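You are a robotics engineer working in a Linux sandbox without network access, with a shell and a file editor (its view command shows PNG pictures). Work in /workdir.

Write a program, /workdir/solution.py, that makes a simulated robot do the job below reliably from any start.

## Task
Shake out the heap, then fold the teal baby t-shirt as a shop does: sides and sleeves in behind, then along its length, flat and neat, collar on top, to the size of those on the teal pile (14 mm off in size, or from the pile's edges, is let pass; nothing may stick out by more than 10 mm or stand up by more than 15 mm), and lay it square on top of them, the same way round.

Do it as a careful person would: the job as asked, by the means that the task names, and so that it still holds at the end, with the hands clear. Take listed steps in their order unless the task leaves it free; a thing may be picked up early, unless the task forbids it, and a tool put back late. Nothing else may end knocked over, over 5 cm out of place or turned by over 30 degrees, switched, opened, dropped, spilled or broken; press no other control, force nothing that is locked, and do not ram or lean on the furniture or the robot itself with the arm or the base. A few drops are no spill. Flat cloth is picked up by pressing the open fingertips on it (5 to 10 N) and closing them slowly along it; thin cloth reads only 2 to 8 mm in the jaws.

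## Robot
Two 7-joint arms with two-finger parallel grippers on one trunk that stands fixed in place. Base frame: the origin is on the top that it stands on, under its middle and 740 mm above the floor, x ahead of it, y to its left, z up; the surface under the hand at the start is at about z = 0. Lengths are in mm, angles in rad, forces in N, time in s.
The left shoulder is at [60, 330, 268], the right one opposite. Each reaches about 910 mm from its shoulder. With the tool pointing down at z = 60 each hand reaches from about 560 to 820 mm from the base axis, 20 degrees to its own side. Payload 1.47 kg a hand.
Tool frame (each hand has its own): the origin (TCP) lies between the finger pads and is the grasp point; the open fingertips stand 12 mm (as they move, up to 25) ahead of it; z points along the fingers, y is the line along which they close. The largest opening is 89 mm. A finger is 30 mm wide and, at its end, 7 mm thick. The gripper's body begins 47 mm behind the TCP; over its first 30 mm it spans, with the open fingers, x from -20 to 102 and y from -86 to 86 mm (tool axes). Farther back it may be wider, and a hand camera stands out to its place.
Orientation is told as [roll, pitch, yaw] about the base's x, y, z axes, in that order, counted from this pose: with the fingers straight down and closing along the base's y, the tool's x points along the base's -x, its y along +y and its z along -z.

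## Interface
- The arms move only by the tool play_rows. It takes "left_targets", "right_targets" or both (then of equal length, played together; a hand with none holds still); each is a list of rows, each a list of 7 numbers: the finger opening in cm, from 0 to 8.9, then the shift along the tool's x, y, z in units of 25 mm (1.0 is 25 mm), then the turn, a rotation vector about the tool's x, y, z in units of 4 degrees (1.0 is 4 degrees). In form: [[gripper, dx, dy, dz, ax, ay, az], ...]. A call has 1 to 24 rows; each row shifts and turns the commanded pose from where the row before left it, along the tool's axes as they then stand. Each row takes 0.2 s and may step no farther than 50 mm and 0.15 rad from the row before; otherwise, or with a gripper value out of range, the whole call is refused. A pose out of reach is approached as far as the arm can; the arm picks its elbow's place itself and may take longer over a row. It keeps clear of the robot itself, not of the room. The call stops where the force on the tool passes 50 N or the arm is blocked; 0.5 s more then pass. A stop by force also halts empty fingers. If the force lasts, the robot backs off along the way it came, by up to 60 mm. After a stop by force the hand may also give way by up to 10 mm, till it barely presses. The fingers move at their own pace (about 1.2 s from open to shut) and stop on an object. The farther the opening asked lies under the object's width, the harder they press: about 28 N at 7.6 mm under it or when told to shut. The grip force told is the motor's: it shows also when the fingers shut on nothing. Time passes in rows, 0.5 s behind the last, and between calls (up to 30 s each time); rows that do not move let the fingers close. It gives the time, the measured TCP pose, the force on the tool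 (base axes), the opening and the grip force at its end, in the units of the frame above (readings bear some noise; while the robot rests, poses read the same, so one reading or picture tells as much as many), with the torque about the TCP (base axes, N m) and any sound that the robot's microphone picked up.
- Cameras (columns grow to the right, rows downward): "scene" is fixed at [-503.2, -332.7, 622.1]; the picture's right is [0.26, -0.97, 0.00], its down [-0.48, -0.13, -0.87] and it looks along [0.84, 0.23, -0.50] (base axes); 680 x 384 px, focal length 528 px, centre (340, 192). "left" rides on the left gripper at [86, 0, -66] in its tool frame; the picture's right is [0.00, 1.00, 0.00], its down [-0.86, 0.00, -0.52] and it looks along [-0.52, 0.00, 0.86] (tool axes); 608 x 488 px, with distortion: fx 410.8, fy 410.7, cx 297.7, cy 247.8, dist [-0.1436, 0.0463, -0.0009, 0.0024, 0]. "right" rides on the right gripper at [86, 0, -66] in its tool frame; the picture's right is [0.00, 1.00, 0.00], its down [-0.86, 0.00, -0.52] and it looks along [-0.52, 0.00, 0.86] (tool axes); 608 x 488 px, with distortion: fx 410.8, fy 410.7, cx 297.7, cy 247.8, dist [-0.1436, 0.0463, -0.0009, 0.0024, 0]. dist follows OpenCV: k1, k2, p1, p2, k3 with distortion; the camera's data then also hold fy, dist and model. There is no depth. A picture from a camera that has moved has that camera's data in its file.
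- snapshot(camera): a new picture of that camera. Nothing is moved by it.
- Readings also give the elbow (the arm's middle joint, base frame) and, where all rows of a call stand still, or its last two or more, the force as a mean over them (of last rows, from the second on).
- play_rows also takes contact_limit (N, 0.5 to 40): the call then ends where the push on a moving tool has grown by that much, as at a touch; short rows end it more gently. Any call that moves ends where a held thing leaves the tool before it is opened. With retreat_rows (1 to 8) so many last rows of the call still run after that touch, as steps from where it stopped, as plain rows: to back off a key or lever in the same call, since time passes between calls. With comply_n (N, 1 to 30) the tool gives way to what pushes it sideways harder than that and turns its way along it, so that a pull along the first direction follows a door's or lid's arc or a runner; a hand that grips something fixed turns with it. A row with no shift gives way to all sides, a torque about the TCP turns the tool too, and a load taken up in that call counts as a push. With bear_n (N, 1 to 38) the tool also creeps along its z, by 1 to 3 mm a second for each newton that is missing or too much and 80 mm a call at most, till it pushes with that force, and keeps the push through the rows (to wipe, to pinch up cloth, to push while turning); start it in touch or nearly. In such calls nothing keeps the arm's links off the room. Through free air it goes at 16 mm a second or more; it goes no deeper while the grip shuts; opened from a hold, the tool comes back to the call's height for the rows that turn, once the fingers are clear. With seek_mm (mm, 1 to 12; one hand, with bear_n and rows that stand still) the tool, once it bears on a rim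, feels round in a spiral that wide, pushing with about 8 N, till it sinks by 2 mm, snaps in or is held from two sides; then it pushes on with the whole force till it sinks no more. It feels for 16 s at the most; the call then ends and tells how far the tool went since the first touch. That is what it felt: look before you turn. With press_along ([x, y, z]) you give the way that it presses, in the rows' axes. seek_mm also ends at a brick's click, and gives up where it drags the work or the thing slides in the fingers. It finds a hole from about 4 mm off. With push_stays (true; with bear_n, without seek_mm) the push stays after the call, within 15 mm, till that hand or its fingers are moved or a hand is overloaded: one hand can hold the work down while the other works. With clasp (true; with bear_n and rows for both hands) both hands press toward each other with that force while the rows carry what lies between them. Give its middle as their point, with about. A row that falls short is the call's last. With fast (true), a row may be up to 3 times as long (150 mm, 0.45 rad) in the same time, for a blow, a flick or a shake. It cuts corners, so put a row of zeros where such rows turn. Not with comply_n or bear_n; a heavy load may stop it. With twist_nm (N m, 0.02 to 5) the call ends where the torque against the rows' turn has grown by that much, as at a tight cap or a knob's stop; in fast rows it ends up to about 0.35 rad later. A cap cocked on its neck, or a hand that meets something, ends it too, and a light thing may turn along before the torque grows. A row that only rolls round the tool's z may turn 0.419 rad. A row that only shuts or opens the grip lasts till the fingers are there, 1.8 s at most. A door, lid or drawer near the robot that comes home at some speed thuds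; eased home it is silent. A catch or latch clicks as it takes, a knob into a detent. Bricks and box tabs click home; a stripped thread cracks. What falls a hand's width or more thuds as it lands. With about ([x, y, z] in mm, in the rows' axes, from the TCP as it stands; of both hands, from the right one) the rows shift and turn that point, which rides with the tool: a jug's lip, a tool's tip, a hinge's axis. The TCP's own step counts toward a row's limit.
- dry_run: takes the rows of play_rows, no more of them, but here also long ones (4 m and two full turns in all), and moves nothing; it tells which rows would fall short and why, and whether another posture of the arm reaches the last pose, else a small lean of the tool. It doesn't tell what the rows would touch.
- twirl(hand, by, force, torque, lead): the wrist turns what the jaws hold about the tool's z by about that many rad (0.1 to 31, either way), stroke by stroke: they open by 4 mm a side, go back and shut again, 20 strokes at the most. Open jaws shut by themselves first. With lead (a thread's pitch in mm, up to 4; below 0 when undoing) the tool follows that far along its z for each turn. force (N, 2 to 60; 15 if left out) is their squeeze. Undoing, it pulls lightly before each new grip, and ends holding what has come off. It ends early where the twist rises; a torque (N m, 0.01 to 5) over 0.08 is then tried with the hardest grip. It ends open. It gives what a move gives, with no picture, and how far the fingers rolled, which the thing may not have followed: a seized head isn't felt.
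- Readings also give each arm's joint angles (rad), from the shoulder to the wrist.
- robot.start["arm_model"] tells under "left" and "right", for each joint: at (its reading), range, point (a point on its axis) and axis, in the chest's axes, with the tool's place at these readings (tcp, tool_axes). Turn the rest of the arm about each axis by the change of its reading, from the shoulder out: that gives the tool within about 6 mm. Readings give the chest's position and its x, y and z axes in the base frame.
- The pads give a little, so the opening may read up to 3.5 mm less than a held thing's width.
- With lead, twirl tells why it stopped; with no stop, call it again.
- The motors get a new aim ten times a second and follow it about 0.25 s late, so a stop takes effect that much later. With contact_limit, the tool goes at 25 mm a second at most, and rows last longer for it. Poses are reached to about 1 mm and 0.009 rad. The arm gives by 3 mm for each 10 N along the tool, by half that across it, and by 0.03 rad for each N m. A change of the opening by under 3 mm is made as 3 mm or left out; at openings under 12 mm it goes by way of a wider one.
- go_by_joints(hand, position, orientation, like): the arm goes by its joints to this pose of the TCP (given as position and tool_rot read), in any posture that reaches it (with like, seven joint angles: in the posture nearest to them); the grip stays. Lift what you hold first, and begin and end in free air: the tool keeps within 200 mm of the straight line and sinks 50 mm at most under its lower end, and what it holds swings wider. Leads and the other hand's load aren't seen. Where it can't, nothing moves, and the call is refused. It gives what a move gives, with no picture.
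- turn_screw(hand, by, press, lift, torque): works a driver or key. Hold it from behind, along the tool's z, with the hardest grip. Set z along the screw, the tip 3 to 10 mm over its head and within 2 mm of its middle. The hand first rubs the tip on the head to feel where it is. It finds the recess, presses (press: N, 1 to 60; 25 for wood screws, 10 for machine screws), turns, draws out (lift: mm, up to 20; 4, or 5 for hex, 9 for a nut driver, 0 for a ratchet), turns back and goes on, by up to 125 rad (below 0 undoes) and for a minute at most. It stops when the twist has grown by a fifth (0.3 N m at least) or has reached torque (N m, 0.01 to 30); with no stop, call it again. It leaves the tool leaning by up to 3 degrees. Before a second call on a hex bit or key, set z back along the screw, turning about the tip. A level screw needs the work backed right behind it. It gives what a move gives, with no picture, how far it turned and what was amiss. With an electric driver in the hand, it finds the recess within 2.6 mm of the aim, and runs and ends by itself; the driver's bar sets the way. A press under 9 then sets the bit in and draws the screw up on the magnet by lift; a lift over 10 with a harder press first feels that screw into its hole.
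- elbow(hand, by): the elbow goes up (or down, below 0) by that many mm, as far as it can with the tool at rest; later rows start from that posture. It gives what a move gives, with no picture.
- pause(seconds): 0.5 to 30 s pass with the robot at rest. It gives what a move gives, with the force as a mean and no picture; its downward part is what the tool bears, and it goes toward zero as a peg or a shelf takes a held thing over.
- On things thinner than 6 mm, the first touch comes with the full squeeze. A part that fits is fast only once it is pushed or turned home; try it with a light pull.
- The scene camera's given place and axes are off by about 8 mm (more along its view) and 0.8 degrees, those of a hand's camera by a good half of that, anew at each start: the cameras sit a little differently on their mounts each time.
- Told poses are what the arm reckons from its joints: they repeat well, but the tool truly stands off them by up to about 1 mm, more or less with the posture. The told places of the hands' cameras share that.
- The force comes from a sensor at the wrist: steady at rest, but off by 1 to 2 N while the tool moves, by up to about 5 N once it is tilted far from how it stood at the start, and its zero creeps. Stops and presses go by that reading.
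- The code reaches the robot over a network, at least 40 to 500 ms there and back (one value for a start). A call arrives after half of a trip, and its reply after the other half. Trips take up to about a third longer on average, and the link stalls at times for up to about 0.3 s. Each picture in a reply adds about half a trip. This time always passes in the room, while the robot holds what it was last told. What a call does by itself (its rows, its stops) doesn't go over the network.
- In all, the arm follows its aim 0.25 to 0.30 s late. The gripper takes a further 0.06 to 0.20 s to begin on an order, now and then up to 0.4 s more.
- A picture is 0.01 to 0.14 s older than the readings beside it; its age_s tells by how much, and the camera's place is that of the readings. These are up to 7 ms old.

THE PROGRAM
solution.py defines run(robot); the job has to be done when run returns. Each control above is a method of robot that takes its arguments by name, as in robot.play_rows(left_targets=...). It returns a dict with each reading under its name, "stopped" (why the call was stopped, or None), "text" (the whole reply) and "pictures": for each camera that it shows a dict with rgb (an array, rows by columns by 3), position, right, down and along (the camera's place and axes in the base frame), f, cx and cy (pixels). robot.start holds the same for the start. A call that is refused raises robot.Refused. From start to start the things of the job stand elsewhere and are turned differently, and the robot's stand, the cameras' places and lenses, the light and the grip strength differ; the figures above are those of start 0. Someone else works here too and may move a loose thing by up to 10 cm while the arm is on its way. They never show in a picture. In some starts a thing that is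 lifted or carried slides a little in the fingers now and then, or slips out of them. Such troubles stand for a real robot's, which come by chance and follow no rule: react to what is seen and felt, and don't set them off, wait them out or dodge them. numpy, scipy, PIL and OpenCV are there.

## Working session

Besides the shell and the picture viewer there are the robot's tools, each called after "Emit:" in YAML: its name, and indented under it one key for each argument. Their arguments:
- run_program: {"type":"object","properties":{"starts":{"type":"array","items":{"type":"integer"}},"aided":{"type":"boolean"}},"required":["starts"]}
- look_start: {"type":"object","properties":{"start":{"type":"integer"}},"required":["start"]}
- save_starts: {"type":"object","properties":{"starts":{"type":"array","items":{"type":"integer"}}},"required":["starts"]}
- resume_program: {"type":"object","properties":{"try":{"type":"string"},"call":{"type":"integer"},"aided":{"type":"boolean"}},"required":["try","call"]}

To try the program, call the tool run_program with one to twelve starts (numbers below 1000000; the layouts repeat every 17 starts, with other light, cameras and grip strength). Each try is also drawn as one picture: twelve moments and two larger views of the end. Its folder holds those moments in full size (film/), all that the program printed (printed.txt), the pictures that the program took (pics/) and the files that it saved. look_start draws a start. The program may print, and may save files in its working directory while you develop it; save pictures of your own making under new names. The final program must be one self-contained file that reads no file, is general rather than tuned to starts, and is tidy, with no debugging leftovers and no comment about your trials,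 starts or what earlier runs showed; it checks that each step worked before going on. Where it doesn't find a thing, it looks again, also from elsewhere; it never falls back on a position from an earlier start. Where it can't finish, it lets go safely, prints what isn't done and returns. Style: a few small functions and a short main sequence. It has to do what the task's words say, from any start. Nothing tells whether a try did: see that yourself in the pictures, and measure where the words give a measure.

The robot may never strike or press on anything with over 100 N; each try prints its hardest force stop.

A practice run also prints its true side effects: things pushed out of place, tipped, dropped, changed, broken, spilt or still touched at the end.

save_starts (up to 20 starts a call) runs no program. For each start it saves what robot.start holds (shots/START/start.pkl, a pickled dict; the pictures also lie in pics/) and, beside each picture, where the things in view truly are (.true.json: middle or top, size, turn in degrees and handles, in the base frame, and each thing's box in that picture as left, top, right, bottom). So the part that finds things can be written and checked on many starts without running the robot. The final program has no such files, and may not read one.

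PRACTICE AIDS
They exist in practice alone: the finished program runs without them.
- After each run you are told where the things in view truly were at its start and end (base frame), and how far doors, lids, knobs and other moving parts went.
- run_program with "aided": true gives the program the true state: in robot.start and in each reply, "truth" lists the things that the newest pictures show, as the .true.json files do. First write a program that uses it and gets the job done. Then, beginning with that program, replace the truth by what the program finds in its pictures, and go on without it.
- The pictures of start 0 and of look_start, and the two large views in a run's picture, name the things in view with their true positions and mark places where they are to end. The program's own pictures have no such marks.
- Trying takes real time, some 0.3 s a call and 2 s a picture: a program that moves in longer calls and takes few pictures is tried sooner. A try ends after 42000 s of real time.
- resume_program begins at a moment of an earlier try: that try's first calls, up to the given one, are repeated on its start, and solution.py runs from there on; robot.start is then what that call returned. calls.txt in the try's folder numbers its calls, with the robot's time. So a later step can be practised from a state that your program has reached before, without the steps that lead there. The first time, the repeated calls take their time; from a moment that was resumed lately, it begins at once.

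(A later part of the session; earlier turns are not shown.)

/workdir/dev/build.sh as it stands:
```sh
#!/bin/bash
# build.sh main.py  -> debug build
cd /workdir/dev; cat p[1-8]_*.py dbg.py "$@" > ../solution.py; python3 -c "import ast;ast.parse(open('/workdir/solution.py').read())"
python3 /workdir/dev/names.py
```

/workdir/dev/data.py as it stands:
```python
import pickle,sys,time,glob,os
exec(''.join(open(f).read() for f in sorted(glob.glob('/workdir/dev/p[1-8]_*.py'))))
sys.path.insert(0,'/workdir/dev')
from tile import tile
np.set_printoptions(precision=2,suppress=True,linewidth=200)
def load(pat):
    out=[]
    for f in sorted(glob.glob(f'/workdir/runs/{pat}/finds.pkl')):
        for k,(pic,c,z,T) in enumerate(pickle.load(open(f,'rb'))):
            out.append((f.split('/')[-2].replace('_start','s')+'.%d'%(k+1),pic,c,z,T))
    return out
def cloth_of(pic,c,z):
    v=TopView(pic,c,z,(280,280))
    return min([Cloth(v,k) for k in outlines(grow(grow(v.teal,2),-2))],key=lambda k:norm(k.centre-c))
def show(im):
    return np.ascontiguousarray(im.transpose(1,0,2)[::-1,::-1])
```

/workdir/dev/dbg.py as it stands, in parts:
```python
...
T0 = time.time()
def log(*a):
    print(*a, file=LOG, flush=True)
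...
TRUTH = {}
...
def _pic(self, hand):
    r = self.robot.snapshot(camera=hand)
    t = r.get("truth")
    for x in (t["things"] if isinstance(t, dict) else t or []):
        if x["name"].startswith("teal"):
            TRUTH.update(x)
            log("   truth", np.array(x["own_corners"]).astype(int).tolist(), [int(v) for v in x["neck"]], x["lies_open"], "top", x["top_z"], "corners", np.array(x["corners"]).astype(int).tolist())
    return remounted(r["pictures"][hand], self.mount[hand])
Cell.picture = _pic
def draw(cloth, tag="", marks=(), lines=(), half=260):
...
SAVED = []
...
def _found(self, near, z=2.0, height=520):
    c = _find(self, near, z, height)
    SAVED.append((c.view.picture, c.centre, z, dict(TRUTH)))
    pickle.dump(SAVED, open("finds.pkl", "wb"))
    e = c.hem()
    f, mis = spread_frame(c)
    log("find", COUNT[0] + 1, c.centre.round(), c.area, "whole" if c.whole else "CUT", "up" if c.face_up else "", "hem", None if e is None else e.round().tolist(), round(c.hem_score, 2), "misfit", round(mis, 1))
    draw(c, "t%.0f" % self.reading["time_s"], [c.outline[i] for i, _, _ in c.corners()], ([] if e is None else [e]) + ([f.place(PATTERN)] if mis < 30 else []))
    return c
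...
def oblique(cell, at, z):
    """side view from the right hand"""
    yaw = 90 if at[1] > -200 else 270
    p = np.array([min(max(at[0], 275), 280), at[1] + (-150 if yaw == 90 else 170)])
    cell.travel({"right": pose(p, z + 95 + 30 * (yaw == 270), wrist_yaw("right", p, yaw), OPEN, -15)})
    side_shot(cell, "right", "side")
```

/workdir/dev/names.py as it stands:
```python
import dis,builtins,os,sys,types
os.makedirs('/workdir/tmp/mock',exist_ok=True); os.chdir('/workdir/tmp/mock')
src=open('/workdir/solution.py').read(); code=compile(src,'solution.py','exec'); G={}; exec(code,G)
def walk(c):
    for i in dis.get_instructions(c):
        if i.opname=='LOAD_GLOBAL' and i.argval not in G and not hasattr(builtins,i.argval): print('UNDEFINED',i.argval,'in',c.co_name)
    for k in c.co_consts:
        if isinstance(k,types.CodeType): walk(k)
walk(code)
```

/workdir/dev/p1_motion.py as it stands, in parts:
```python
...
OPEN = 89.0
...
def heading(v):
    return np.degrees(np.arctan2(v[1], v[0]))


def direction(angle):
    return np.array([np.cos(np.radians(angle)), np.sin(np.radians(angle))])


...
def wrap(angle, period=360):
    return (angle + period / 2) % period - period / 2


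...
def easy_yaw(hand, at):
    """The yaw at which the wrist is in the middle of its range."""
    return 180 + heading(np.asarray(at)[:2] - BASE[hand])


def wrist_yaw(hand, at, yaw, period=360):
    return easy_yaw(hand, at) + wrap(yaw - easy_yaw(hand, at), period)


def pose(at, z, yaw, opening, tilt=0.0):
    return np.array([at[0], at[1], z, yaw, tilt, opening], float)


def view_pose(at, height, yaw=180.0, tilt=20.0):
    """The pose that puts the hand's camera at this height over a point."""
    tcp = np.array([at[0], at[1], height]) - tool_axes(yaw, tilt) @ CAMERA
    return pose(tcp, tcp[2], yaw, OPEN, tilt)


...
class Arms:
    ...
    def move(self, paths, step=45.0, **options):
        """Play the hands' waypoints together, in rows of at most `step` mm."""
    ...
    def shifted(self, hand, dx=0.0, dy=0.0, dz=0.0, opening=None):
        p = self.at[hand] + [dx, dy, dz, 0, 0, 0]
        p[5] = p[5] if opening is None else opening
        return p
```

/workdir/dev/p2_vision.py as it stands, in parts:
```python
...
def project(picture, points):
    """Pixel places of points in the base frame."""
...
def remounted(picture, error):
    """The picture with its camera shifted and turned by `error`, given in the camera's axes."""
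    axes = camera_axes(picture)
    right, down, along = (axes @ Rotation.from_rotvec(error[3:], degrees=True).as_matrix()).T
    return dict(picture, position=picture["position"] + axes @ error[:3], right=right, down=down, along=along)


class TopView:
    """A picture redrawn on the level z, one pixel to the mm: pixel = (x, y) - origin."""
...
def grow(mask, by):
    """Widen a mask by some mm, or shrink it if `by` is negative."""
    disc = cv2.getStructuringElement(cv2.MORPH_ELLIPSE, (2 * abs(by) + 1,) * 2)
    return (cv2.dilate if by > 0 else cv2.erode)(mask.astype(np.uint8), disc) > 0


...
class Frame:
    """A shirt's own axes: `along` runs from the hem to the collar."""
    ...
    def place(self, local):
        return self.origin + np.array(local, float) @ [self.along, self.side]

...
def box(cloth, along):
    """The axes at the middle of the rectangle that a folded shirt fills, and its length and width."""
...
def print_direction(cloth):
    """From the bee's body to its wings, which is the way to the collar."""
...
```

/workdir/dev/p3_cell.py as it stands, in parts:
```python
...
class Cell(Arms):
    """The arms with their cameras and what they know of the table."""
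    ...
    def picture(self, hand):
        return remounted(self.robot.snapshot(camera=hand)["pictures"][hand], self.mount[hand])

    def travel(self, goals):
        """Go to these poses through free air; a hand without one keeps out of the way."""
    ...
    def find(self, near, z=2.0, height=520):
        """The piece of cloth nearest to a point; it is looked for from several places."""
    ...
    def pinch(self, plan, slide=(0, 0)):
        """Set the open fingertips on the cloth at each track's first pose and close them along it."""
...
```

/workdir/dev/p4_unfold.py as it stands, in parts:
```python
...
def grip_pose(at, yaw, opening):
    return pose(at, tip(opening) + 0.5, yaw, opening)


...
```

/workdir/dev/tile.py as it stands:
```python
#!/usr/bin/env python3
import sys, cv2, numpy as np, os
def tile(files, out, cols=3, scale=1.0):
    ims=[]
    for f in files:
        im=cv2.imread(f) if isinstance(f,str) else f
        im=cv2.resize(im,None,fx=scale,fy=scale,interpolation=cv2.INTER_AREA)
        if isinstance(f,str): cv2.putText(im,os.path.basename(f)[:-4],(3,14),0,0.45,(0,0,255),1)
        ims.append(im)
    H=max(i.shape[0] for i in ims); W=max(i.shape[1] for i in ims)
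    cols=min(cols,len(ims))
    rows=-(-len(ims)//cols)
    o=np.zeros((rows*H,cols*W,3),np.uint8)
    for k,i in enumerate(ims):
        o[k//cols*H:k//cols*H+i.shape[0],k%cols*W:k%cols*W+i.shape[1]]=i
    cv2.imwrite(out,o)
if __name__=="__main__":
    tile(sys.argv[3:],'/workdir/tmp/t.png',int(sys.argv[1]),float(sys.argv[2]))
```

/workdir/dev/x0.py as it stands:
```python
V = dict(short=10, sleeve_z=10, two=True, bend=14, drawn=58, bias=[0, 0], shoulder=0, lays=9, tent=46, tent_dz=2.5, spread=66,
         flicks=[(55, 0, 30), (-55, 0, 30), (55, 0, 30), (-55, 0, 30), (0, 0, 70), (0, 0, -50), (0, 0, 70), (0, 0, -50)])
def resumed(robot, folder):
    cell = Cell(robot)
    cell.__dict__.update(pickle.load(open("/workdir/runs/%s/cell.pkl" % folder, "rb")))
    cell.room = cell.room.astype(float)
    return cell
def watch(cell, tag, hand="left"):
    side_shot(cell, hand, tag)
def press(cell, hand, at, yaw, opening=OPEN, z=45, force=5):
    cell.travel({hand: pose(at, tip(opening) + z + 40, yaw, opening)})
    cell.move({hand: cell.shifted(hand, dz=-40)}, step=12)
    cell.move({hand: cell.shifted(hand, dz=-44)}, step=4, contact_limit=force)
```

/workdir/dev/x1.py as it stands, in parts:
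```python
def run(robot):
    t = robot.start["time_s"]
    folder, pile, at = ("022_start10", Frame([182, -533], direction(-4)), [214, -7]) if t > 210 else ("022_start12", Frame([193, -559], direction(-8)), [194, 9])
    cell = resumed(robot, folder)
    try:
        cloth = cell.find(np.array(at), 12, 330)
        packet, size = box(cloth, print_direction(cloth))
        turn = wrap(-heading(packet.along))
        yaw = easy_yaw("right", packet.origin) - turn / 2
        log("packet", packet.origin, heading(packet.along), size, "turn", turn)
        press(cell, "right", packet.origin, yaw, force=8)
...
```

```bash
cd /workdir; grep -v "^  mv" runs/023_start10/log.txt | cut -c1-220; grep "^  mv" runs/023_start10/log.txt | cut -c1-200 | sed -n 2,22p; python3 dev/tile.py 3 0.8 runs/023_start10/o*.png
```

```text
   truth [[139, -66, 12], [145, 44, 10], [210, -13, 23], [207, -28, 5]] [130, -11, 8] 0.31 top 38.0 corners [[141, 79, 2], [142, -97, 6], [292, -87, 11], [289, 75, 21]]
find 1 [214.  -7.] 28359 whole up hem None 0.74 misfit 120.5
packet [212.09178735  -6.38092169] -177.54337414626693 [172.25932656 173.12424784] turn 177.54337414626696
   truth [[327, 22, 12], [310, -90, 9], [250, -25, 23], [254, -11, 5]] [330, -35, 6] 0.31 top 34.0 corners [[163, -103, 22], [310, -126, 2], [327, 52, 7], [173, 56, 11]]
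find 2 [247. -34.] 28756 whole up hem None 0.74 misfit 120.9
packet [248.77482041 -34.90663312] -3.6184375342553587 [172.69043615 176.37784197]
   truth [[327, 20, 12], [310, -89, 10], [251, -25, 24], [255, -13, 5]] [333, -34, 11] 0.28 top 41.0 corners [[178, -105, 24], [298, -124, 4], [328, 50, 6], [173, 54, 11]]
   truth [[315, -244, 11], [308, -333, 65], [243, -290, 30], [245, -283, 7]] [322, -299, 17] 0.23 top 104.0 corners [[161, -219, 9], [176, -346, 90], [297, -360, 68], [313, -214, 5]]
   truth [[268, -415, 11], [256, -500, 90], [194, -441, 51], [198, -446, 27]] [272, -464, 43] 0.22 top 126.0 corners [[124, -509, 110], [244, -524, 90], [268, -386, 10], [115, -385, 8]]
   truth [[255, -456, 43], [242, -582, 52], [180, -514, 62], [184, -502, 45]] [259, -522, 46] 0.28 top 86.0 corners [[100, -439, 40], [108, -595, 67], [247, -599, 65], [252, -436, 22]]
   truth [[255, -456, 43], [243, -584, 50], [180, -513, 62], [184, -502, 45]] [259, -522, 46] 0.3 top 74.0 corners [[100, -439, 38], [105, -607, 63], [250, -602, 59], [252, -436, 21]]
   truth [[255, -456, 43], [243, -584, 50], [180, -513, 62], [184, -502, 45]] [259, -522, 46] 0.3 top 74.0 corners [[100, -439, 38], [105, -607, 63], [250, -602, 59], [252, -436, 21]]
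find 8 [ 177. -527.] 29365 whole up hem None 0.74 misfit 116.8
   truth [[255, -456, 43], [243, -584, 50], [180, -513, 62], [184, -502, 45]] [259, -522, 46] 0.3 top 74.0 corners [[100, -439, 38], [105, -607, 63], [250, -602, 59], [252, -436, 21]]
  mv t=219.0 real=1100 l cmd[156, -7, 280, 180, 20, 89] got[155, -7, 281] yaw180 w88.9 F[0, 0, 1] r cmd[260, -460, 340, 180, 0, 89] got[260, -460, 340] yaw180 w88.9 F[0, 0, 0] 
  mv t=221.4 real=1103 l cmd[260, 460, 340, 180, 0, 89] got[259, 460, 339] yaw180 w88.9 F[0, 0, 0] r cmd[212, -6, 280, 156, 0, 89] got[214, -6, 278] yaw156 w88.9 F[0, 0, 0] 
  mv t=222.8 real=1104 l cmd[260, 460, 340, 180, 0, 89] got[259, 460, 340] yaw180 w88.9 F[0, 0, 0] r cmd[212, -6, 97, 156, 0, 89] got[215, -6, 97] yaw156 w88.9 F[0, 0, 0] 
  mv t=224.3 real=1105 r cmd[212, -6, 57, 156, 0, 89] got[216, -6, 56] yaw156 w88.9 F[0, 1, 0] 
  mv t=227.5 real=1128 r cmd[212, -6, 13, 156, 0, 89] got[216, -4, 20] yaw156 w89.3 F[0, 0, 3] stopped in row 11 (right hand): the force on the tool changed by as much as was asked; the commanded pose
  mv t=233.1 real=1190 r cmd[245, -30, 20, 333, 0, 89] got[245, -31, 20] yaw-27 w88.9 F[0, 0, 2] 
  mv t=234.2 real=1200 r cmd[245, -30, 110, 333, 0, 89] got[244, -32, 109] yaw-27 w88.9 F[0, 1, 0] 
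  mv t=235.6 real=1201 l cmd[260, 460, 340, 180, 0, 89] got[259, 460, 340] yaw180 w88.9 F[0, 0, 0] r cmd[245, -30, 280, 333, 0, 89] got[245, -32, 278] yaw-27 w88.9 F[0, 0, -1] 
  mv t=238.9 real=1203 l cmd[187, -30, 280, 180, 20, 89] got[187, -30, 280] yaw180 w88.9 F[0, 0, 1] r cmd[260, -460, 340, 180, 0, 89] got[261, -462, 338] yaw-180 w88.9 F[0, 0, 0] 
  mv t=240.7 real=1204 l cmd[187, -30, 239, 180, 20, 89] got[186, -30, 239] yaw180 w88.9 F[0, 0, 0] r cmd[260, -460, 340, 180, 0, 89] got[261, -462, 338] yaw-180 w88.9 F[0, 0, 0] 
  mv t=242.2 real=1206 l cmd[187, -30, 280, 180, 20, 89] got[186, -30, 280] yaw180 w88.9 F[0, 0, 1] r cmd[260, -460, 340, 180, 0, 89] got[261, -462, 338] yaw-180 w88.9 F[0, 0, 0] 
  mv t=245.3 real=1209 l cmd[260, 460, 340, 180, 0, 89] got[260, 460, 340] yaw180 w88.9 F[0, 0, 0] r cmd[244, -111, 280, 176, 0, 44] got[244, -113, 278] yaw176 w43.7 F[0, 0, 0] 
  mv t=247.3 real=1210 l cmd[260, 460, 340, 180, 0, 89] got[259, 460, 340] yaw180 w88.9 F[0, 0, 0] r cmd[244, -111, 131, 176, 0, 44] got[244, -112, 129] yaw177 w43.7 F[0, 0, 0] 
  mv t=251.0 real=1234 r cmd[245, -91, 26, 176, 0, 0] got[248, -90, 32] yaw176 w6.8 F[-1, -6, 20] 
  mv t=252.9 real=1262 l cmd[330, 110, 130, 250, -10, 89] got[328, 110, 130] yaw-110 w88.9 F[0, 0, 0] 
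  mv t=256.4 real=1301 r cmd[245, -330, 105, 176, 0, 0] got[245, -331, 103] yaw176 w6.5 F[0, 0, -1] 
  mv t=258.5 real=1322 l cmd[360, -110, 150, 245, -15, 89] got[359, -109, 150] yaw-115 w88.9 F[0, 0, 0] 
  mv t=261.3 real=1353 r cmd[193, -494, 130, 176, 0, 0] got[193, -496, 128] yaw176 w6.5 F[0, 0, 0] 
  mv t=263.7 real=1385 r cmd[178, -584, 85, 176, 0, 0] got[179, -586, 83] yaw176 w6.5 F[0, 1, 0] 
  mv t=266.6 real=1410 r cmd[176, -614, 175, 176, 0, 45] got[177, -617, 173] yaw176 w45.2 F[0, 0, 0] 
  mv t=268.9 real=1412 l cmd[360, -110, 280, 245, -15, 89] got[358, -110, 279] yaw-115 w88.9 F[0, 0, 0] r cmd[176, -614, 280, 176, 0, 45] got[177, -616, 278] yaw176 w45.2 F[0, 0, 0] 
```

View /workdir/tmp/t.png

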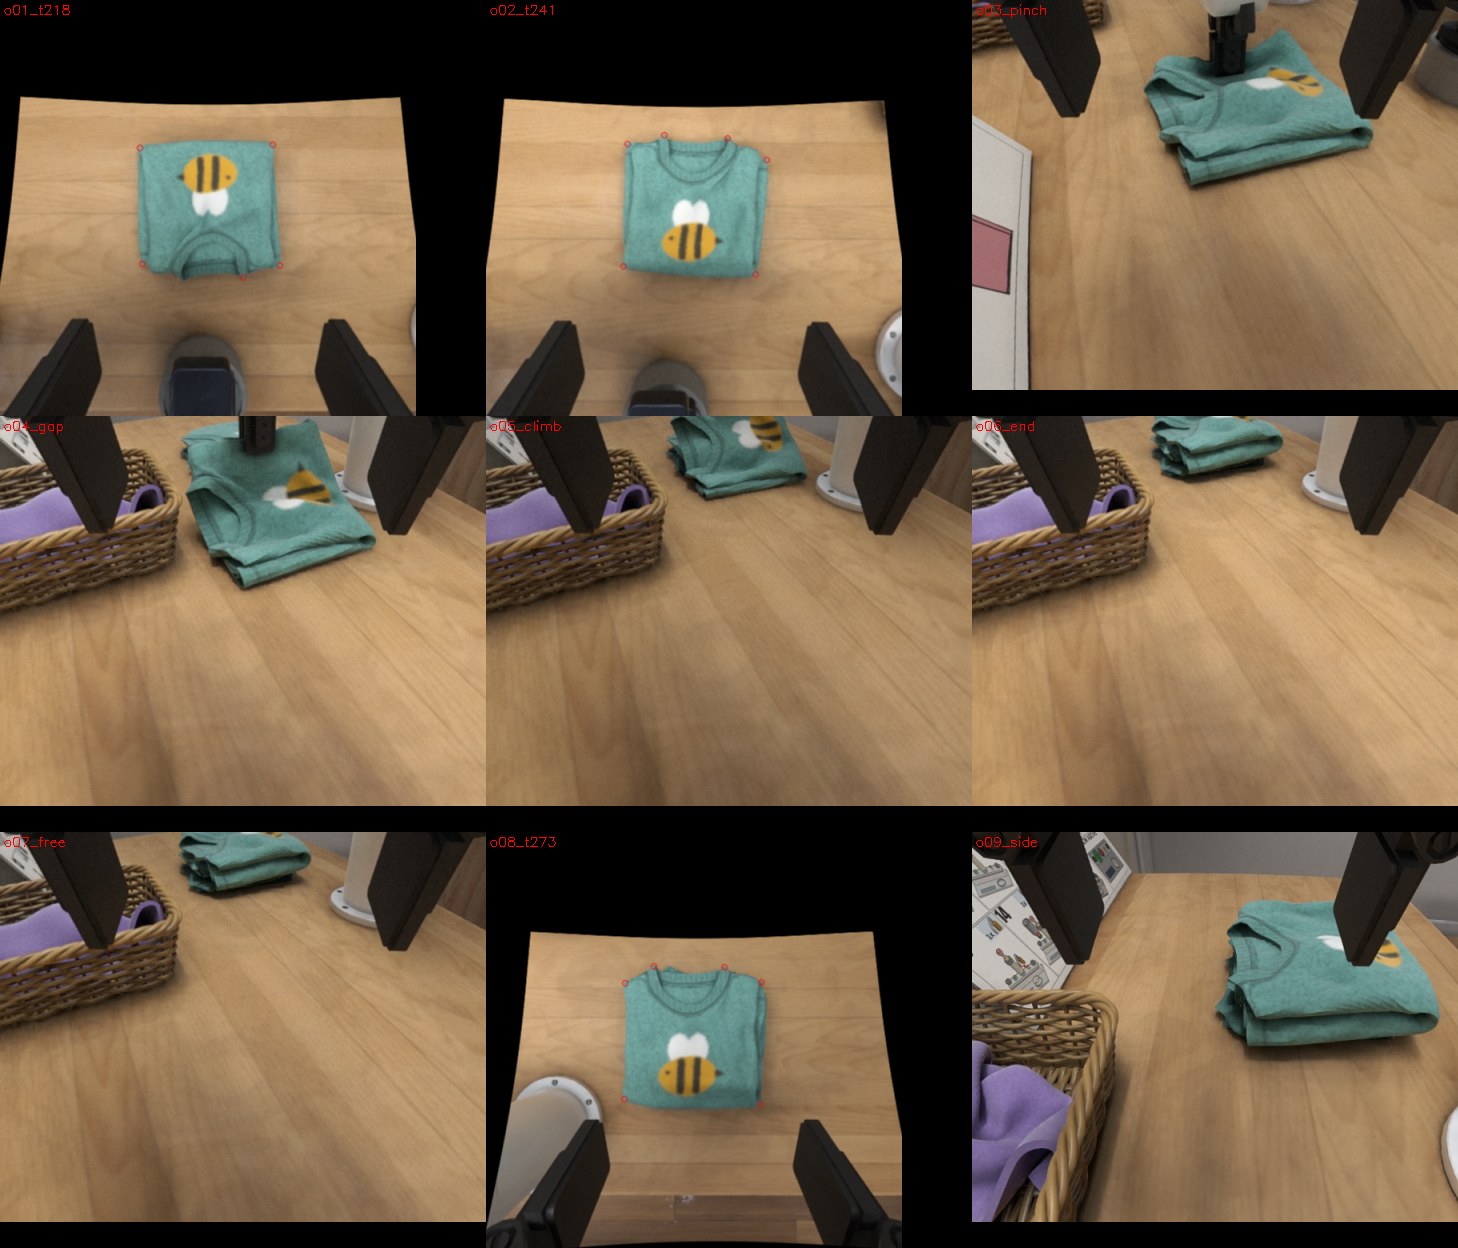

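```bash
cd /workdir
cat > dev/x2.py <<'E'
def stereo(cell, at, z):
    for d in (-45, 45):
        cell.travel({"right": view_pose(np.array(at) + [25, d], 300 + z, 180, 24)})
        SAVED.append((cell.picture("right"), np.array(at), z, dict(TRUTH)))
    pickle.dump(SAVED, open("finds.pkl", "wb"))
def run(robot):
    folder, pile, at = ("022_start10", Frame([182, -533], direction(-4)), [214, -7])
    cell = resumed(robot, folder)
    try:
        cloth = cell.find(np.array(at), 12, 330)
        packet, size = box(cloth, print_direction(cloth))
        turn = wrap(-heading(packet.along))
        yaw = easy_yaw("right", packet.origin) - turn / 2
        stereo(cell, packet.origin, 12)
        press(cell, "right", packet.origin, yaw, force=8)
        p = cell.at["right"].copy()
        cell.move({"right": p + [245 - p[0], -p[1] - 30, 0, turn, 0, 0]})
        cell.move({"right": cell.shifted("right", dz=90)})
        cloth = cell.find(np.array([245, -30]), 12, 330)
        packet, size = box(cloth, print_direction(cloth))
        log("packet", packet.origin, heading(packet.along), size)
        stereo(cell, packet.origin, 12)
        inner = -size[1] / 2 + 34
        yaw = wrist_yaw("right", [240, -330], heading(packet.along), 180)
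        grip = grip_pose(packet.place([0, inner - 22]), yaw, 44) + [0, 0, 1, 0, 0, 0]
        cell.pinch({"right": np.array([grip])}, packet.side * 20)
        y2 = yaw + wrap(heading(pile.along) - heading(packet.along))
        cell.move({"right": [pose(packet.place([0, inner + 10]), 90, yaw, 0), pose(packet.place([0, inner + 50]), 170, yaw, 0), pose(packet.place([0, inner + 50]), 225, yaw, 0),
                             pose([250, -330], 225, yaw, 0)]}, step=25)
        cell.move({"left": pose([345, -60], 150, wrist_yaw("left", [330, -110], 250), OPEN, -40)}, step=100)
        watch(cell, "hang")
        near = 163 / 2
        cell.move({"right": [pose([235, -400], 225, y2, 0), pose(pile.place([0, near - 10]), 220, y2, 0)]}, step=25)
        watch(cell, "over")
        L = size[1] - 34
        arc_ = [pose(pile.place([0, near - 6 - L * np.sin(a)]), 40 + 25 + 16 + (L - 16) * np.cos(a), y2, 0) for a in np.radians([15, 30, 45, 60, 75, 90])]
        cell.move({"right": arc_[:3]}, step=20)
        watch(cell, "half")
        cell.move({"right": arc_[3:]}, step=20)
        watch(cell, "end")
        cell.move({"right": [cell.shifted("right", *(-10 * pile.side), opening=25), cell.shifted("right", *(-22 * pile.side), opening=45), cell.shifted("right", *(-30 * pile.side), 90, opening=45)]})
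        watch(cell, "free")
        cell.find(pile.origin, 50, 330)
        stereo(cell, pile.origin, 52)
        oblique(cell, pile.origin, 40)
    except Setback as e:
        print("SETBACK", e)
    print("t", cell.reading["time_s"], "real", round(time.time() - T0))
E
dev/build.sh x0.py x2.py
```

```text
(no output)
```

Emit:
resume_program:
  try: "022_start10"
  call: 89
  aided: true

```text
start 10: the program ran to its end; ended at 303 s after 60 calls; force stops 0; side effects: none; picture: runs/024_start10/film.png
truly, at the start (base frame, mm): teal baby t-shirt middle [133.0, -106.0, 32.0], its own corners (two of the hem, then the upper outer ends) [[86.0, -142.0, 2.0], [119.0, -129.0, 2.0], [216.0, -157.0, 5.0], [98.0, -33.0, 6.0]], the middle of its top edge [217.0, -61.0, 8.0], 23% lying open; filler leaflet middle [537.0, -670.0, 133.0], turned -90.0 degrees; box leaflet middle [537.0, 180.0, 133.0], turned -90.0 degrees; folded baby t-shirt middle [182.0, -533.0, 30.0], turned -94.0 degrees; folded baby t-shirt middle [191.0, -534.0, 10.0], turned -97.0 degrees; purple washcloth middle [469.0, -359.0, 28.0], its own corners [[479.0, -351.0, 11.0], [563.0, -323.0, 19.0], [568.0, -302.0, 27.0], [359.0, -298.0, 27.0]], 25% lying open; small wicker basket middle [463.0, -350.0, 35.0], turned -90.0 degrees
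truly, at the end (base frame, mm): teal baby t-shirt middle [170.0, -527.0, 45.0], its own corners (two of the hem, then the upper outer ends) [[253.0, -441.0, 7.0], [237.0, -602.0, 50.0], [178.0, -526.0, 52.0], [182.0, -420.0, 1.0]], the middle of its top edge [255.0, -544.0, 47.0], 36% lying open; folded baby t-shirt middle [182.0, -533.0, 30.0], turned -94.0 degrees; small wicker basket middle [463.0, -350.0, 35.0], turned -90.0 degrees; purple washcloth middle [469.0, -359.0, 28.0], its own corners [[479.0, -351.0, 11.0], [563.0, -323.0, 19.0], [568.0, -302.0, 27.0], [359.0, -298.0, 27.0]], 25% lying open; folded baby t-shirt middle [191.0, -534.0, 10.0], turned -97.0 degrees; filler leaflet middle [537.0, -670.0, 133.0], turned -90.0 degrees
t 302.8 real 367
```

```bash
cd /workdir; grep -v "^  mv" runs/024_start10/log.txt | cut -c1-220 | uniq; python3 dev/tile.py 3 0.7 runs/024_start10/o0[2-9]*.png
```

```text
   truth [[139, -66, 12], [145, 44, 10], [210, -13, 23], [207, -28, 5]] [130, -11, 8] 0.31 top 38.0 corners [[141, 79, 2], [142, -97, 6], [292, -87, 11], [289, 75, 21]]
find 1 [214.  -7.] 28348 whole up hem None 0.74 misfit 119.3
   truth [[139, -66, 12], [145, 44, 10], [210, -13, 23], [207, -28, 5]] [130, -11, 8] 0.31 top 38.0 corners [[141, 79, 2], [142, -97, 6], [292, -87, 11], [289, 75, 21]]
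   truth [[327, 21, 12], [310, -91, 9], [250, -25, 23], [255, -11, 5]] [330, -36, 6] 0.31 top 34.0 corners [[163, -103, 22], [310, -127, 2], [328, 51, 7], [174, 56, 11]]
find 2 [247. -34.] 28786 whole up hem None 0.74 misfit 120.5
packet [248.94047232 -34.94923601] -3.7463937778355825 [172.77196879 176.57899478]
   truth [[327, 21, 12], [310, -91, 9], [250, -25, 23], [255, -11, 5]] [330, -36, 6] 0.31 top 34.0 corners [[163, -103, 22], [310, -127, 2], [328, 51, 7], [174, 56, 11]]
   truth [[302, -346, 2], [306, -349, 179], [242, -323, 117], [244, -314, 2]] [319, -342, 126] 0.13 top 223.0 corners [[178, -349, 193], [288, -373, 190], [324, -320, 171], [187, -280, 63]]
   truth [[253, -430, 2], [243, -482, 175], [181, -449, 113], [191, -420, 1]] [256, -472, 121] 0.14 top 219.0 corners [[121, -486, 204], [265, -475, 159], [235, -402, 4], [129, -399, 62]]
   truth [[254, -439, 5], [236, -568, 123], [179, -509, 81], [190, -421, 1]] [253, -531, 81] 0.27 top 170.0 corners [[116, -578, 157], [230, -591, 136], [234, -416, 9], [116, -429, 54]]
   truth [[253, -441, 7], [236, -600, 50], [178, -525, 52], [182, -420, 1]] [254, -544, 47] 0.34 top 88.0 corners [[104, -609, 72], [244, -619, 64], [253, -441, 7], [107, -444, 55]]
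   truth [[253, -441, 7], [237, -602, 50], [178, -526, 52], [182, -420, 1]] [255, -544, 47] 0.36 top 73.0 corners [[99, -624, 62], [247, -623, 59], [253, -441, 7], [108, -444, 55]]
find 8 [ 174. -530.] 33281 whole up hem None 0.74 misfit 116.0
   truth [[253, -441, 7], [237, -602, 50], [178, -526, 52], [182, -420, 1]] [255, -544, 47] 0.36 top 73.0 corners [[99, -624, 62], [247, -623, 59], [253, -441, 7], [108, -444, 55]]
```

View /workdir/tmp/t.png

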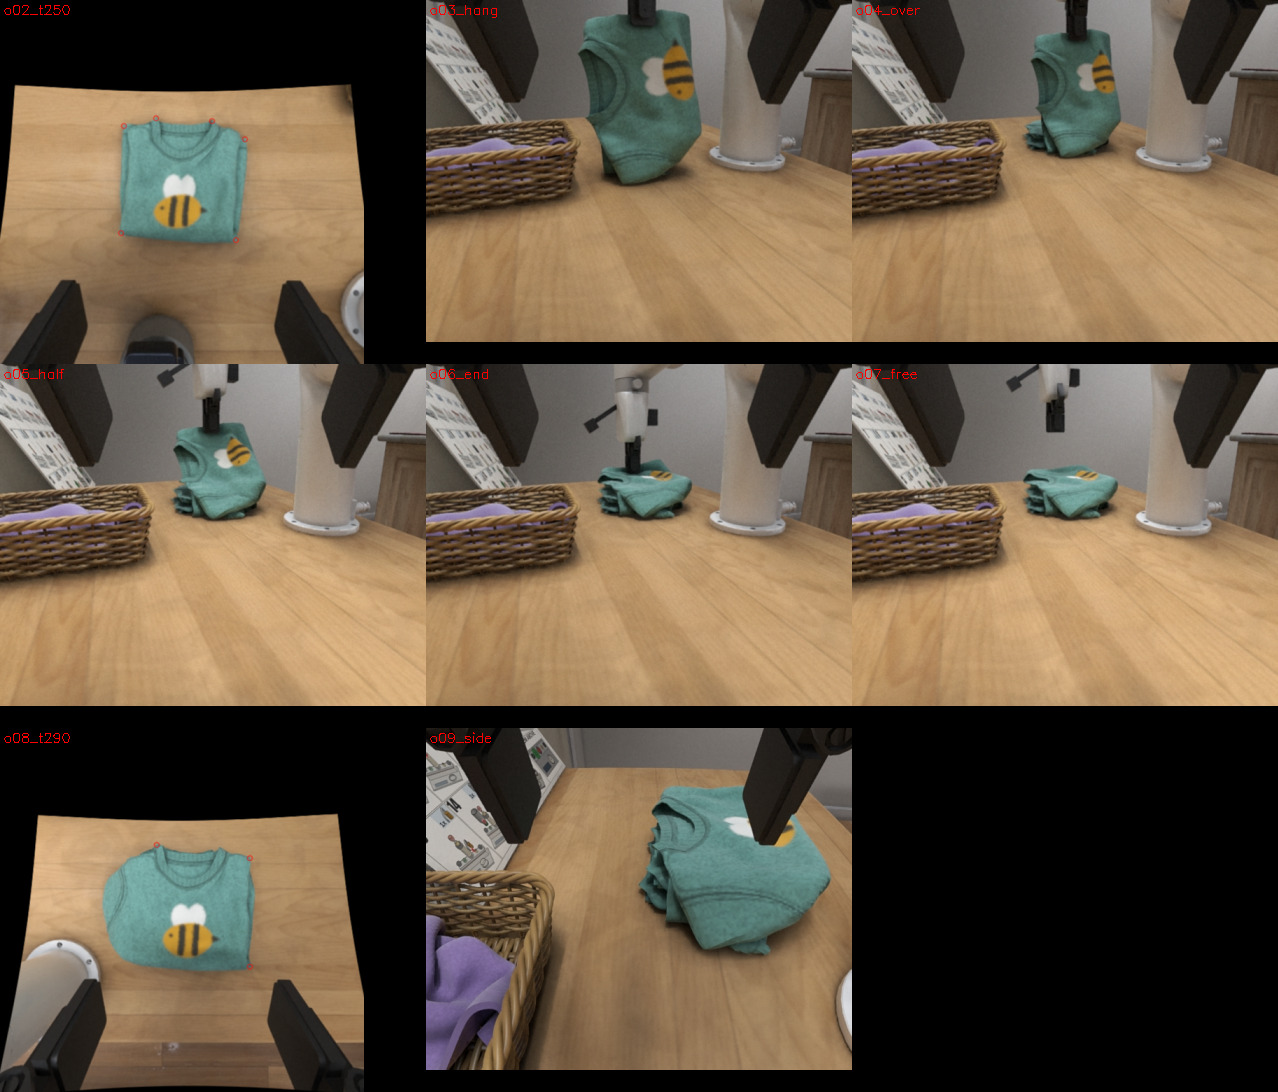

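```bash
cd /workdir
python3 - <<'E'
s=open('dev/dbg.py').read()
s=s.replace('''    return remounted(r["pictures"][hand], self.mount[hand])
Cell.picture''','''    piles = [(np.array(x["centre"]).astype(int).tolist(), int(x["yaw"] + 90)) for x in (t["things"] if isinstance(t, dict) else t or []) if x["name"].startswith("folded")]
    if piles and piles != TRUTH.get("piles"):
        TRUTH["piles"] = piles
        log("   piles", sorted(piles, key=lambda p: -p[0][2]))
    return remounted(r["pictures"][hand], self.mount[hand])
Cell.picture''')
open('dev/dbg.py','w').write(s)
E
cat >> dev/x0.py <<'E'
def stereo(cell, at, z):
    for d in (-45, 45):
        cell.travel({"right": view_pose(np.array(at) + [25, d], 300 + z, 180, 24)})
        SAVED.append((cell.picture("right"), np.array(at), z, dict(TRUTH)))
    pickle.dump(SAVED, open("finds.pkl", "wb"))
E
cat > dev/x3.py <<'E'
def run(robot):
    folder, pile, at = ("022_start10", Frame([182, -533], direction(-4)), [214, -7])
    cell = resumed(robot, folder)
    try:
        cloth = cell.find(np.array(at), 12, 330)
        packet, size = box(cloth, print_direction(cloth))
        turn = wrap(-heading(packet.along))
        yaw = easy_yaw("right", packet.origin) - turn / 2
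        press(cell, "right", packet.origin, yaw, force=8)
        p = cell.at["right"].copy()
        cell.move({"right": p + [245 - p[0], -p[1] - 30, 0, turn, 0, 0]})
        cell.move({"right": cell.shifted("right", dz=90)})
        cloth = cell.find(np.array([245, -30]), 12, 330)
        packet, size = box(cloth, print_direction(cloth))
        inner = -size[1] / 2 + 34
        yaw = wrist_yaw("right", [240, -330], heading(packet.along), 180)
        grip = grip_pose(packet.place([0, inner - 22]), yaw, 44) + [0, 0, 1, 0, 0, 0]
        cell.pinch({"right": np.array([grip])}, packet.side * 20)
        y2 = yaw + wrap(heading(pile.along) - heading(packet.along))
        cell.move({"right": [pose(packet.place([0, inner - 20]), 60, yaw, 0), pose([245, -230], 90, yaw, 0), pose([228, -330], 118, yaw, 0), pose([195, -400], 128, y2, 0)]}, step=25)
        cell.move({"left": pose([345, -60], 150, wrist_yaw("left", [330, -110], 250), OPEN, -40)}, step=100)
        near = 163 / 2
        for k, (s, z) in enumerate([(15, 130), (60, 135), (92, 135), (120, 112), (146, 80)]):
            cell.move({"right": pose(pile.place([0, near - s]), z, y2, 0)}, step=20)
            watch(cell, "s%d" % s)
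        cell.move({"right": [cell.shifted("right", *(-10 * pile.side), opening=25), cell.shifted("right", *(-22 * pile.side), opening=45), cell.shifted("right", *(-30 * pile.side), 90, opening=45)]})
        cell.find(pile.origin, 50, 330)
        for k, (d, a) in enumerate([([15, 0], 0), ([0, 0], 15)]):
            cell.travel({"right": pose(pile.origin, 125, 110, OPEN)})
            cell.move({"right": cell.shifted("right", dz=-35)}, step=12)
            cell.move({"right": cell.shifted("right", dz=-40)}, step=3, contact_limit=3)
            cell.move({"right": cell.at["right"] + [*d, 0, a, 0, 0]}, step=8)
            cell.move({"right": cell.shifted("right", dz=90)})
            cell.find(pile.origin, 50, 330)
    except Setback as e:
        print("SETBACK", e)
    print("t", cell.reading["time_s"], "real", round(time.time() - T0))
E
dev/build.sh x0.py x3.py
```

```text
(no output)
```

Emit:
resume_program:
  try: "022_start10"
  call: 89
  aided: true

```text
start 10: the program ran to its end; ended at 303 s after 56 calls; force stops 0; side effects: none; picture: runs/025_start10/film.png
truly, at the start (base frame, mm): teal baby t-shirt middle [133.0, -106.0, 32.0], its own corners (two of the hem, then the upper outer ends) [[86.0, -142.0, 2.0], [119.0, -129.0, 2.0], [216.0, -157.0, 5.0], [98.0, -33.0, 6.0]], the middle of its top edge [217.0, -61.0, 8.0], 23% lying open; filler leaflet middle [537.0, -670.0, 133.0], turned -90.0 degrees; box leaflet middle [537.0, 180.0, 133.0], turned -90.0 degrees; folded baby t-shirt middle [182.0, -533.0, 30.0], turned -94.0 degrees; folded baby t-shirt middle [191.0, -534.0, 10.0], turned -97.0 degrees; purple washcloth middle [469.0, -359.0, 28.0], its own corners [[479.0, -351.0, 11.0], [563.0, -323.0, 19.0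], [568.0, -302.0, 27.0], [359.0, -298.0, 27.0]], 25% lying open; small wicker basket middle [463.0, -350.0, 35.0], turned -90.0 degrees
truly, at the end (base frame, mm): teal baby t-shirt middle [172.0, -534.0, 51.0], its own corners (two of the hem, then the upper outer ends) [[246.0, -459.0, 49.0], [248.0, -590.0, 50.0], [179.0, -525.0, 60.0], [181.0, -512.0, 45.0]], the middle of its top edge [259.0, -521.0, 44.0], 31% lying open; folded baby t-shirt middle [183.0, -540.0, 30.0], turned -92.0 degrees; folded baby t-shirt middle [191.0, -534.0, 10.0], turned -97.0 degrees; purple washcloth middle [469.0, -359.0, 28.0], its own corners [[479.0, -351.0, 11.0], [563.0, -323.0, 19.0], [568.0, -302.0, 27.0], [359.0, -298.0, 27.0]], 25% lying open; small wicker basket middle [463.0, -350.0, 35.0], turned -90.0 degrees; filler leaflet middle [537.0, -670.0, 133.0], turned -90.0 degrees
t 302.9 real 500
```

```bash
cd /workdir; grep -v "^  mv" runs/025_start10/log.txt | cut -c1-220 | uniq; grep "^  mv" runs/025_start10/log.txt | grep -v " l cmd" | tail -8 | cut -c1-120; python3 dev/tile.py 4 0.7 runs/025_start10/o0[3-9]*.png runs/025_start10/o1*.png
```

```text
   truth [[139, -66, 12], [145, 44, 10], [210, -13, 23], [207, -28, 5]] [130, -11, 8] 0.31 top 38.0 corners [[141, 79, 2], [142, -97, 6], [292, -87, 11], [289, 75, 21]]
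   piles [([182, -533, 30], -4), ([191, -534, 10], -7)]
find 1 [214.  -7.] 28349 whole up hem None 0.74 misfit 119.4
   truth [[327, 23, 12], [310, -89, 9], [250, -24, 22], [254, -10, 5]] [330, -35, 6] 0.31 top 34.0 corners [[163, -103, 22], [310, -126, 2], [327, 52, 7], [173, 57, 11]]
find 2 [247. -34.] 28782 whole up hem None 0.74 misfit 121.4
   truth [[269, -415, 11], [249, -476, 88], [190, -433, 40], [191, -436, 16]] [266, -455, 37] 0.2 top 128.0 corners [[114, -472, 113], [236, -501, 92], [275, -387, 10], [126, -353, 7]]
   truth [[254, -423, 12], [246, -515, 93], [183, -452, 62], [186, -453, 39]] [260, -473, 52] 0.23 top 132.0 corners [[100, -405, 8], [114, -527, 114], [254, -527, 113], [252, -395, 8]]
   truth [[252, -442, 20], [243, -545, 93], [179, -480, 69], [183, -477, 49]] [257, -497, 57] 0.24 top 133.0 corners [[97, -428, 15], [110, -556, 115], [251, -558, 113], [249, -418, 5]]
   piles [([183, -538, 30], -3), ([191, -534, 10], -7)]
   truth [[254, -454, 39], [241, -573, 70], [179, -506, 63], [182, -497, 45]] [257, -518, 47] 0.26 top 113.0 corners [[100, -436, 31], [107, -583, 95], [248, -587, 89], [251, -436, 15]]
   piles [([183, -540, 30], -2), ([191, -534, 10], -7)]
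   truth [[253, -468, 51], [240, -593, 52], [178, -525, 62], [182, -512, 45]] [258, -533, 46] 0.29 top 83.0 corners [[98, -448, 48], [106, -608, 64], [246, -613, 60], [251, -445, 32]]
   truth [[253, -468, 51], [241, -596, 51], [178, -525, 62], [182, -512, 45]] [258, -535, 46] 0.31 top 73.0 corners [[98, -448, 49], [103, -619, 63], [248, -616, 59], [251, -445, 33]]
find 8 [ 176. -536.] 29119 whole up hem None 0.74 misfit 121.3
   truth [[253, -468, 50], [242, -597, 50], [180, -525, 61], [183, -512, 45]] [261, -535, 44] 0.31 top 73.0 corners [[99, -450, 53], [104, -618, 63], [251, -616, 55], [251, -445, 32]]
find 9 [ 178. -537.] 29242 whole up hem None 0.74 misfit 120.7
   truth [[246, -459, 49], [248, -590, 50], [179, -525, 60], [181, -512, 45]] [259, -521, 44] 0.31 top 73.0 corners [[89, -461, 55], [114, -626, 63], [263, -604, 56], [242, -438, 29]]
find 10 [ 178. -537.] 29281 whole up hem None 0.74 misfit 120.8
  mv t=278.5 real=372 r cmd[182, -533, 90, 110, 0, 89] got[182, -535, 89] yaw110 w88.9 F[0, 0, 0] 
  mv t=281.8 real=399 r cmd[182, -533, 50, 110, 0, 89] got[182, -536, 59] yaw110 w88.9 F[0, 1, 2] stopped in row 13 (rig
  mv t=282.9 real=417 r cmd[197, -536, 59, 110, 0, 89] got[196, -536, 59] yaw110 w88.9 F[-1, 0, 1] 
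  mv t=284.1 real=431 r cmd[197, -536, 149, 110, 0, 89] got[196, -536, 149] yaw110 w88.9 F[0, 0, 0] 
  mv t=293.6 real=442 r cmd[182, -533, 90, 110, 0, 89] got[182, -533, 89] yaw110 w88.9 F[0, 0, 0] 
  mv t=296.9 real=464 r cmd[182, -533, 50, 110, 0, 89] got[182, -533, 59] yaw110 w88.9 F[0, 1, 2] stopped in row 13 (rig
  mv t=298.0 real=482 r cmd[182, -533, 59, 125, 0, 89] got[181, -532, 60] yaw125 w88.9 F[0, 1, 1] 
  mv t=299.1 real=494 r cmd[182, -533, 149, 125, 0, 89] got[181, -532, 149] yaw125 w88.9 F[0, 0, 0] 
```

View /workdir/tmp/t.png

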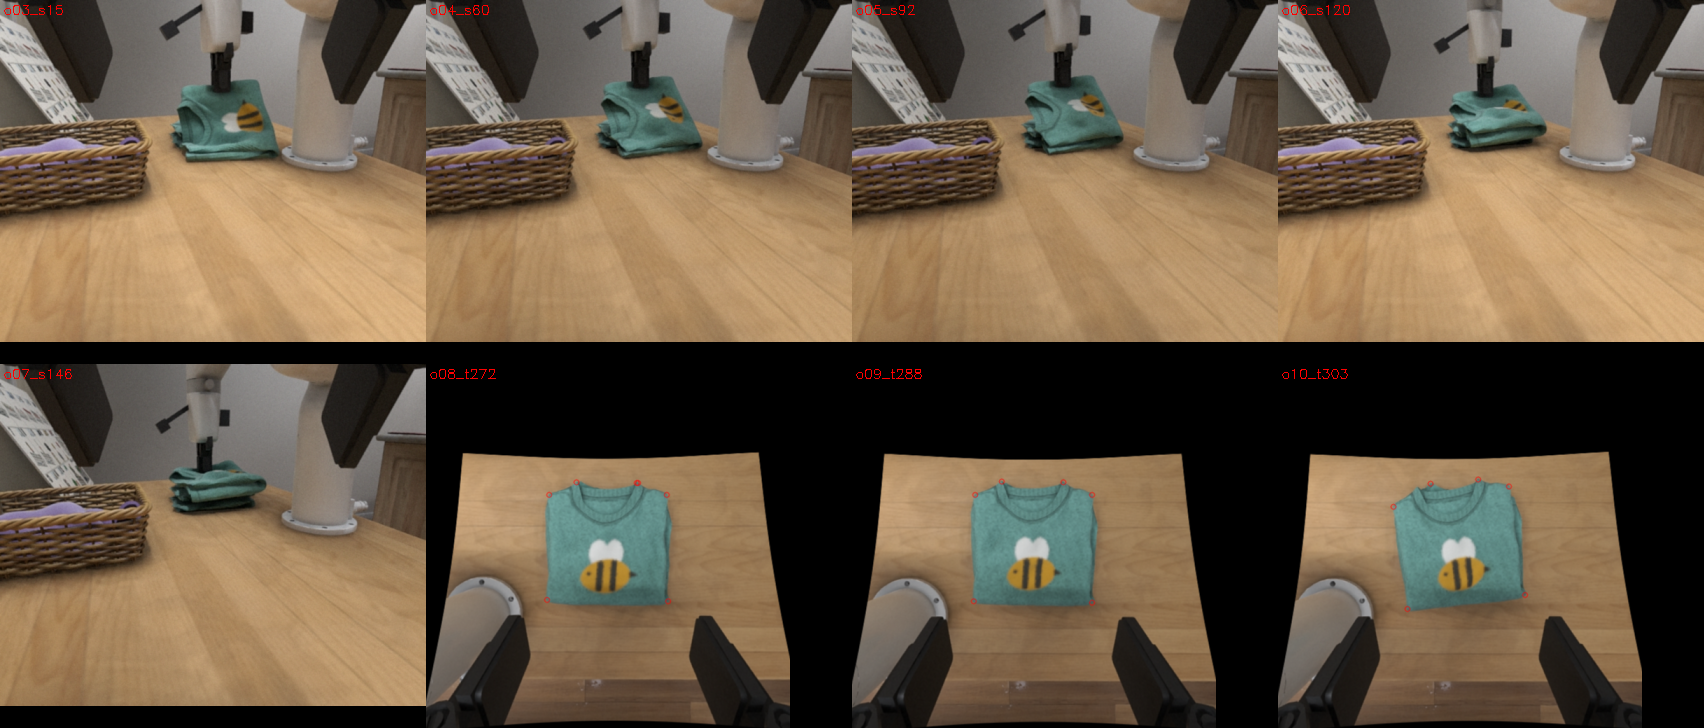

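```bash
cd /workdir
cat > dev/t_h.py <<'E'
exec(open('/workdir/dev/data.py').read())
def heights(pa,pb,c,z0,z1):
    zs=np.arange(z0,z1,1.5); sc=[]
    for z in zs:
        g=[]
        for p in (pa,pb):
            o=np.round(c)-120
            x,y=np.meshgrid(o[0]+np.arange(240),o[1]+np.arange(240))
            u,v=project(p,np.dstack([x,y,np.full(x.shape,z)]))
            l=np.log(cv2.remap(p['rgb'].astype(np.float32).mean(2),u,v,cv2.INTER_LINEAR)+10)
            l=cv2.GaussianBlur(l,(0,0),0.8)-cv2.GaussianBlur(l,(0,0),3); g.append(l)
        B=lambda a:cv2.GaussianBlur(a,(0,0),4)
        sc.append(B(g[0]*g[1])/np.sqrt(B(g[0]**2)*B(g[1]**2)+1e-12))
    sc=np.array(sc); return zs[sc.argmax(0)],sc.max(0)
if __name__=='__main__':
    ims=[]
    for a in sys.argv[1:]:
        run,i=a.split(':'); D=load(run); i=int(i)
        _,pa,c,z,T=D[i]; pb=D[i+1][1]
        base=0 if z<30 else 40
        h,q=heights(pa,pb,c,base-6,base+60)
        v=TopView(pa,c,z+10,(120,120))
        m=grow(v.teal,-8)&(q>0.4)
        print(a,'top',T.get('top_z'),'pct',np.percentile(h[m]-base,[10,50,75,90,98]),q[m].mean())
        col=cv2.applyColorMap(np.clip((h-base)*6,0,255).astype(np.uint8),cv2.COLORMAP_JET); col[q<0.3]=0
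        ims+=[show(v.rgb[...,::-1]),show(col)]
    tile(ims,'/workdir/tmp/t.png',6,1.3)
E
python3 dev/t_h.py 024_start10:1 024_start10:4 024_start10:7
```

```text
024_start10:1 top 38.0 pct [16.5 22.5 28.5 31.5 34.5] 0.88529444
024_start10:4 top 34.0 pct [15.  22.5 27.  30.  33. ] 0.88691944
024_start10:7 top 73.0 pct [ 9.  16.5 22.5 25.5 30. ] 0.90420544
```

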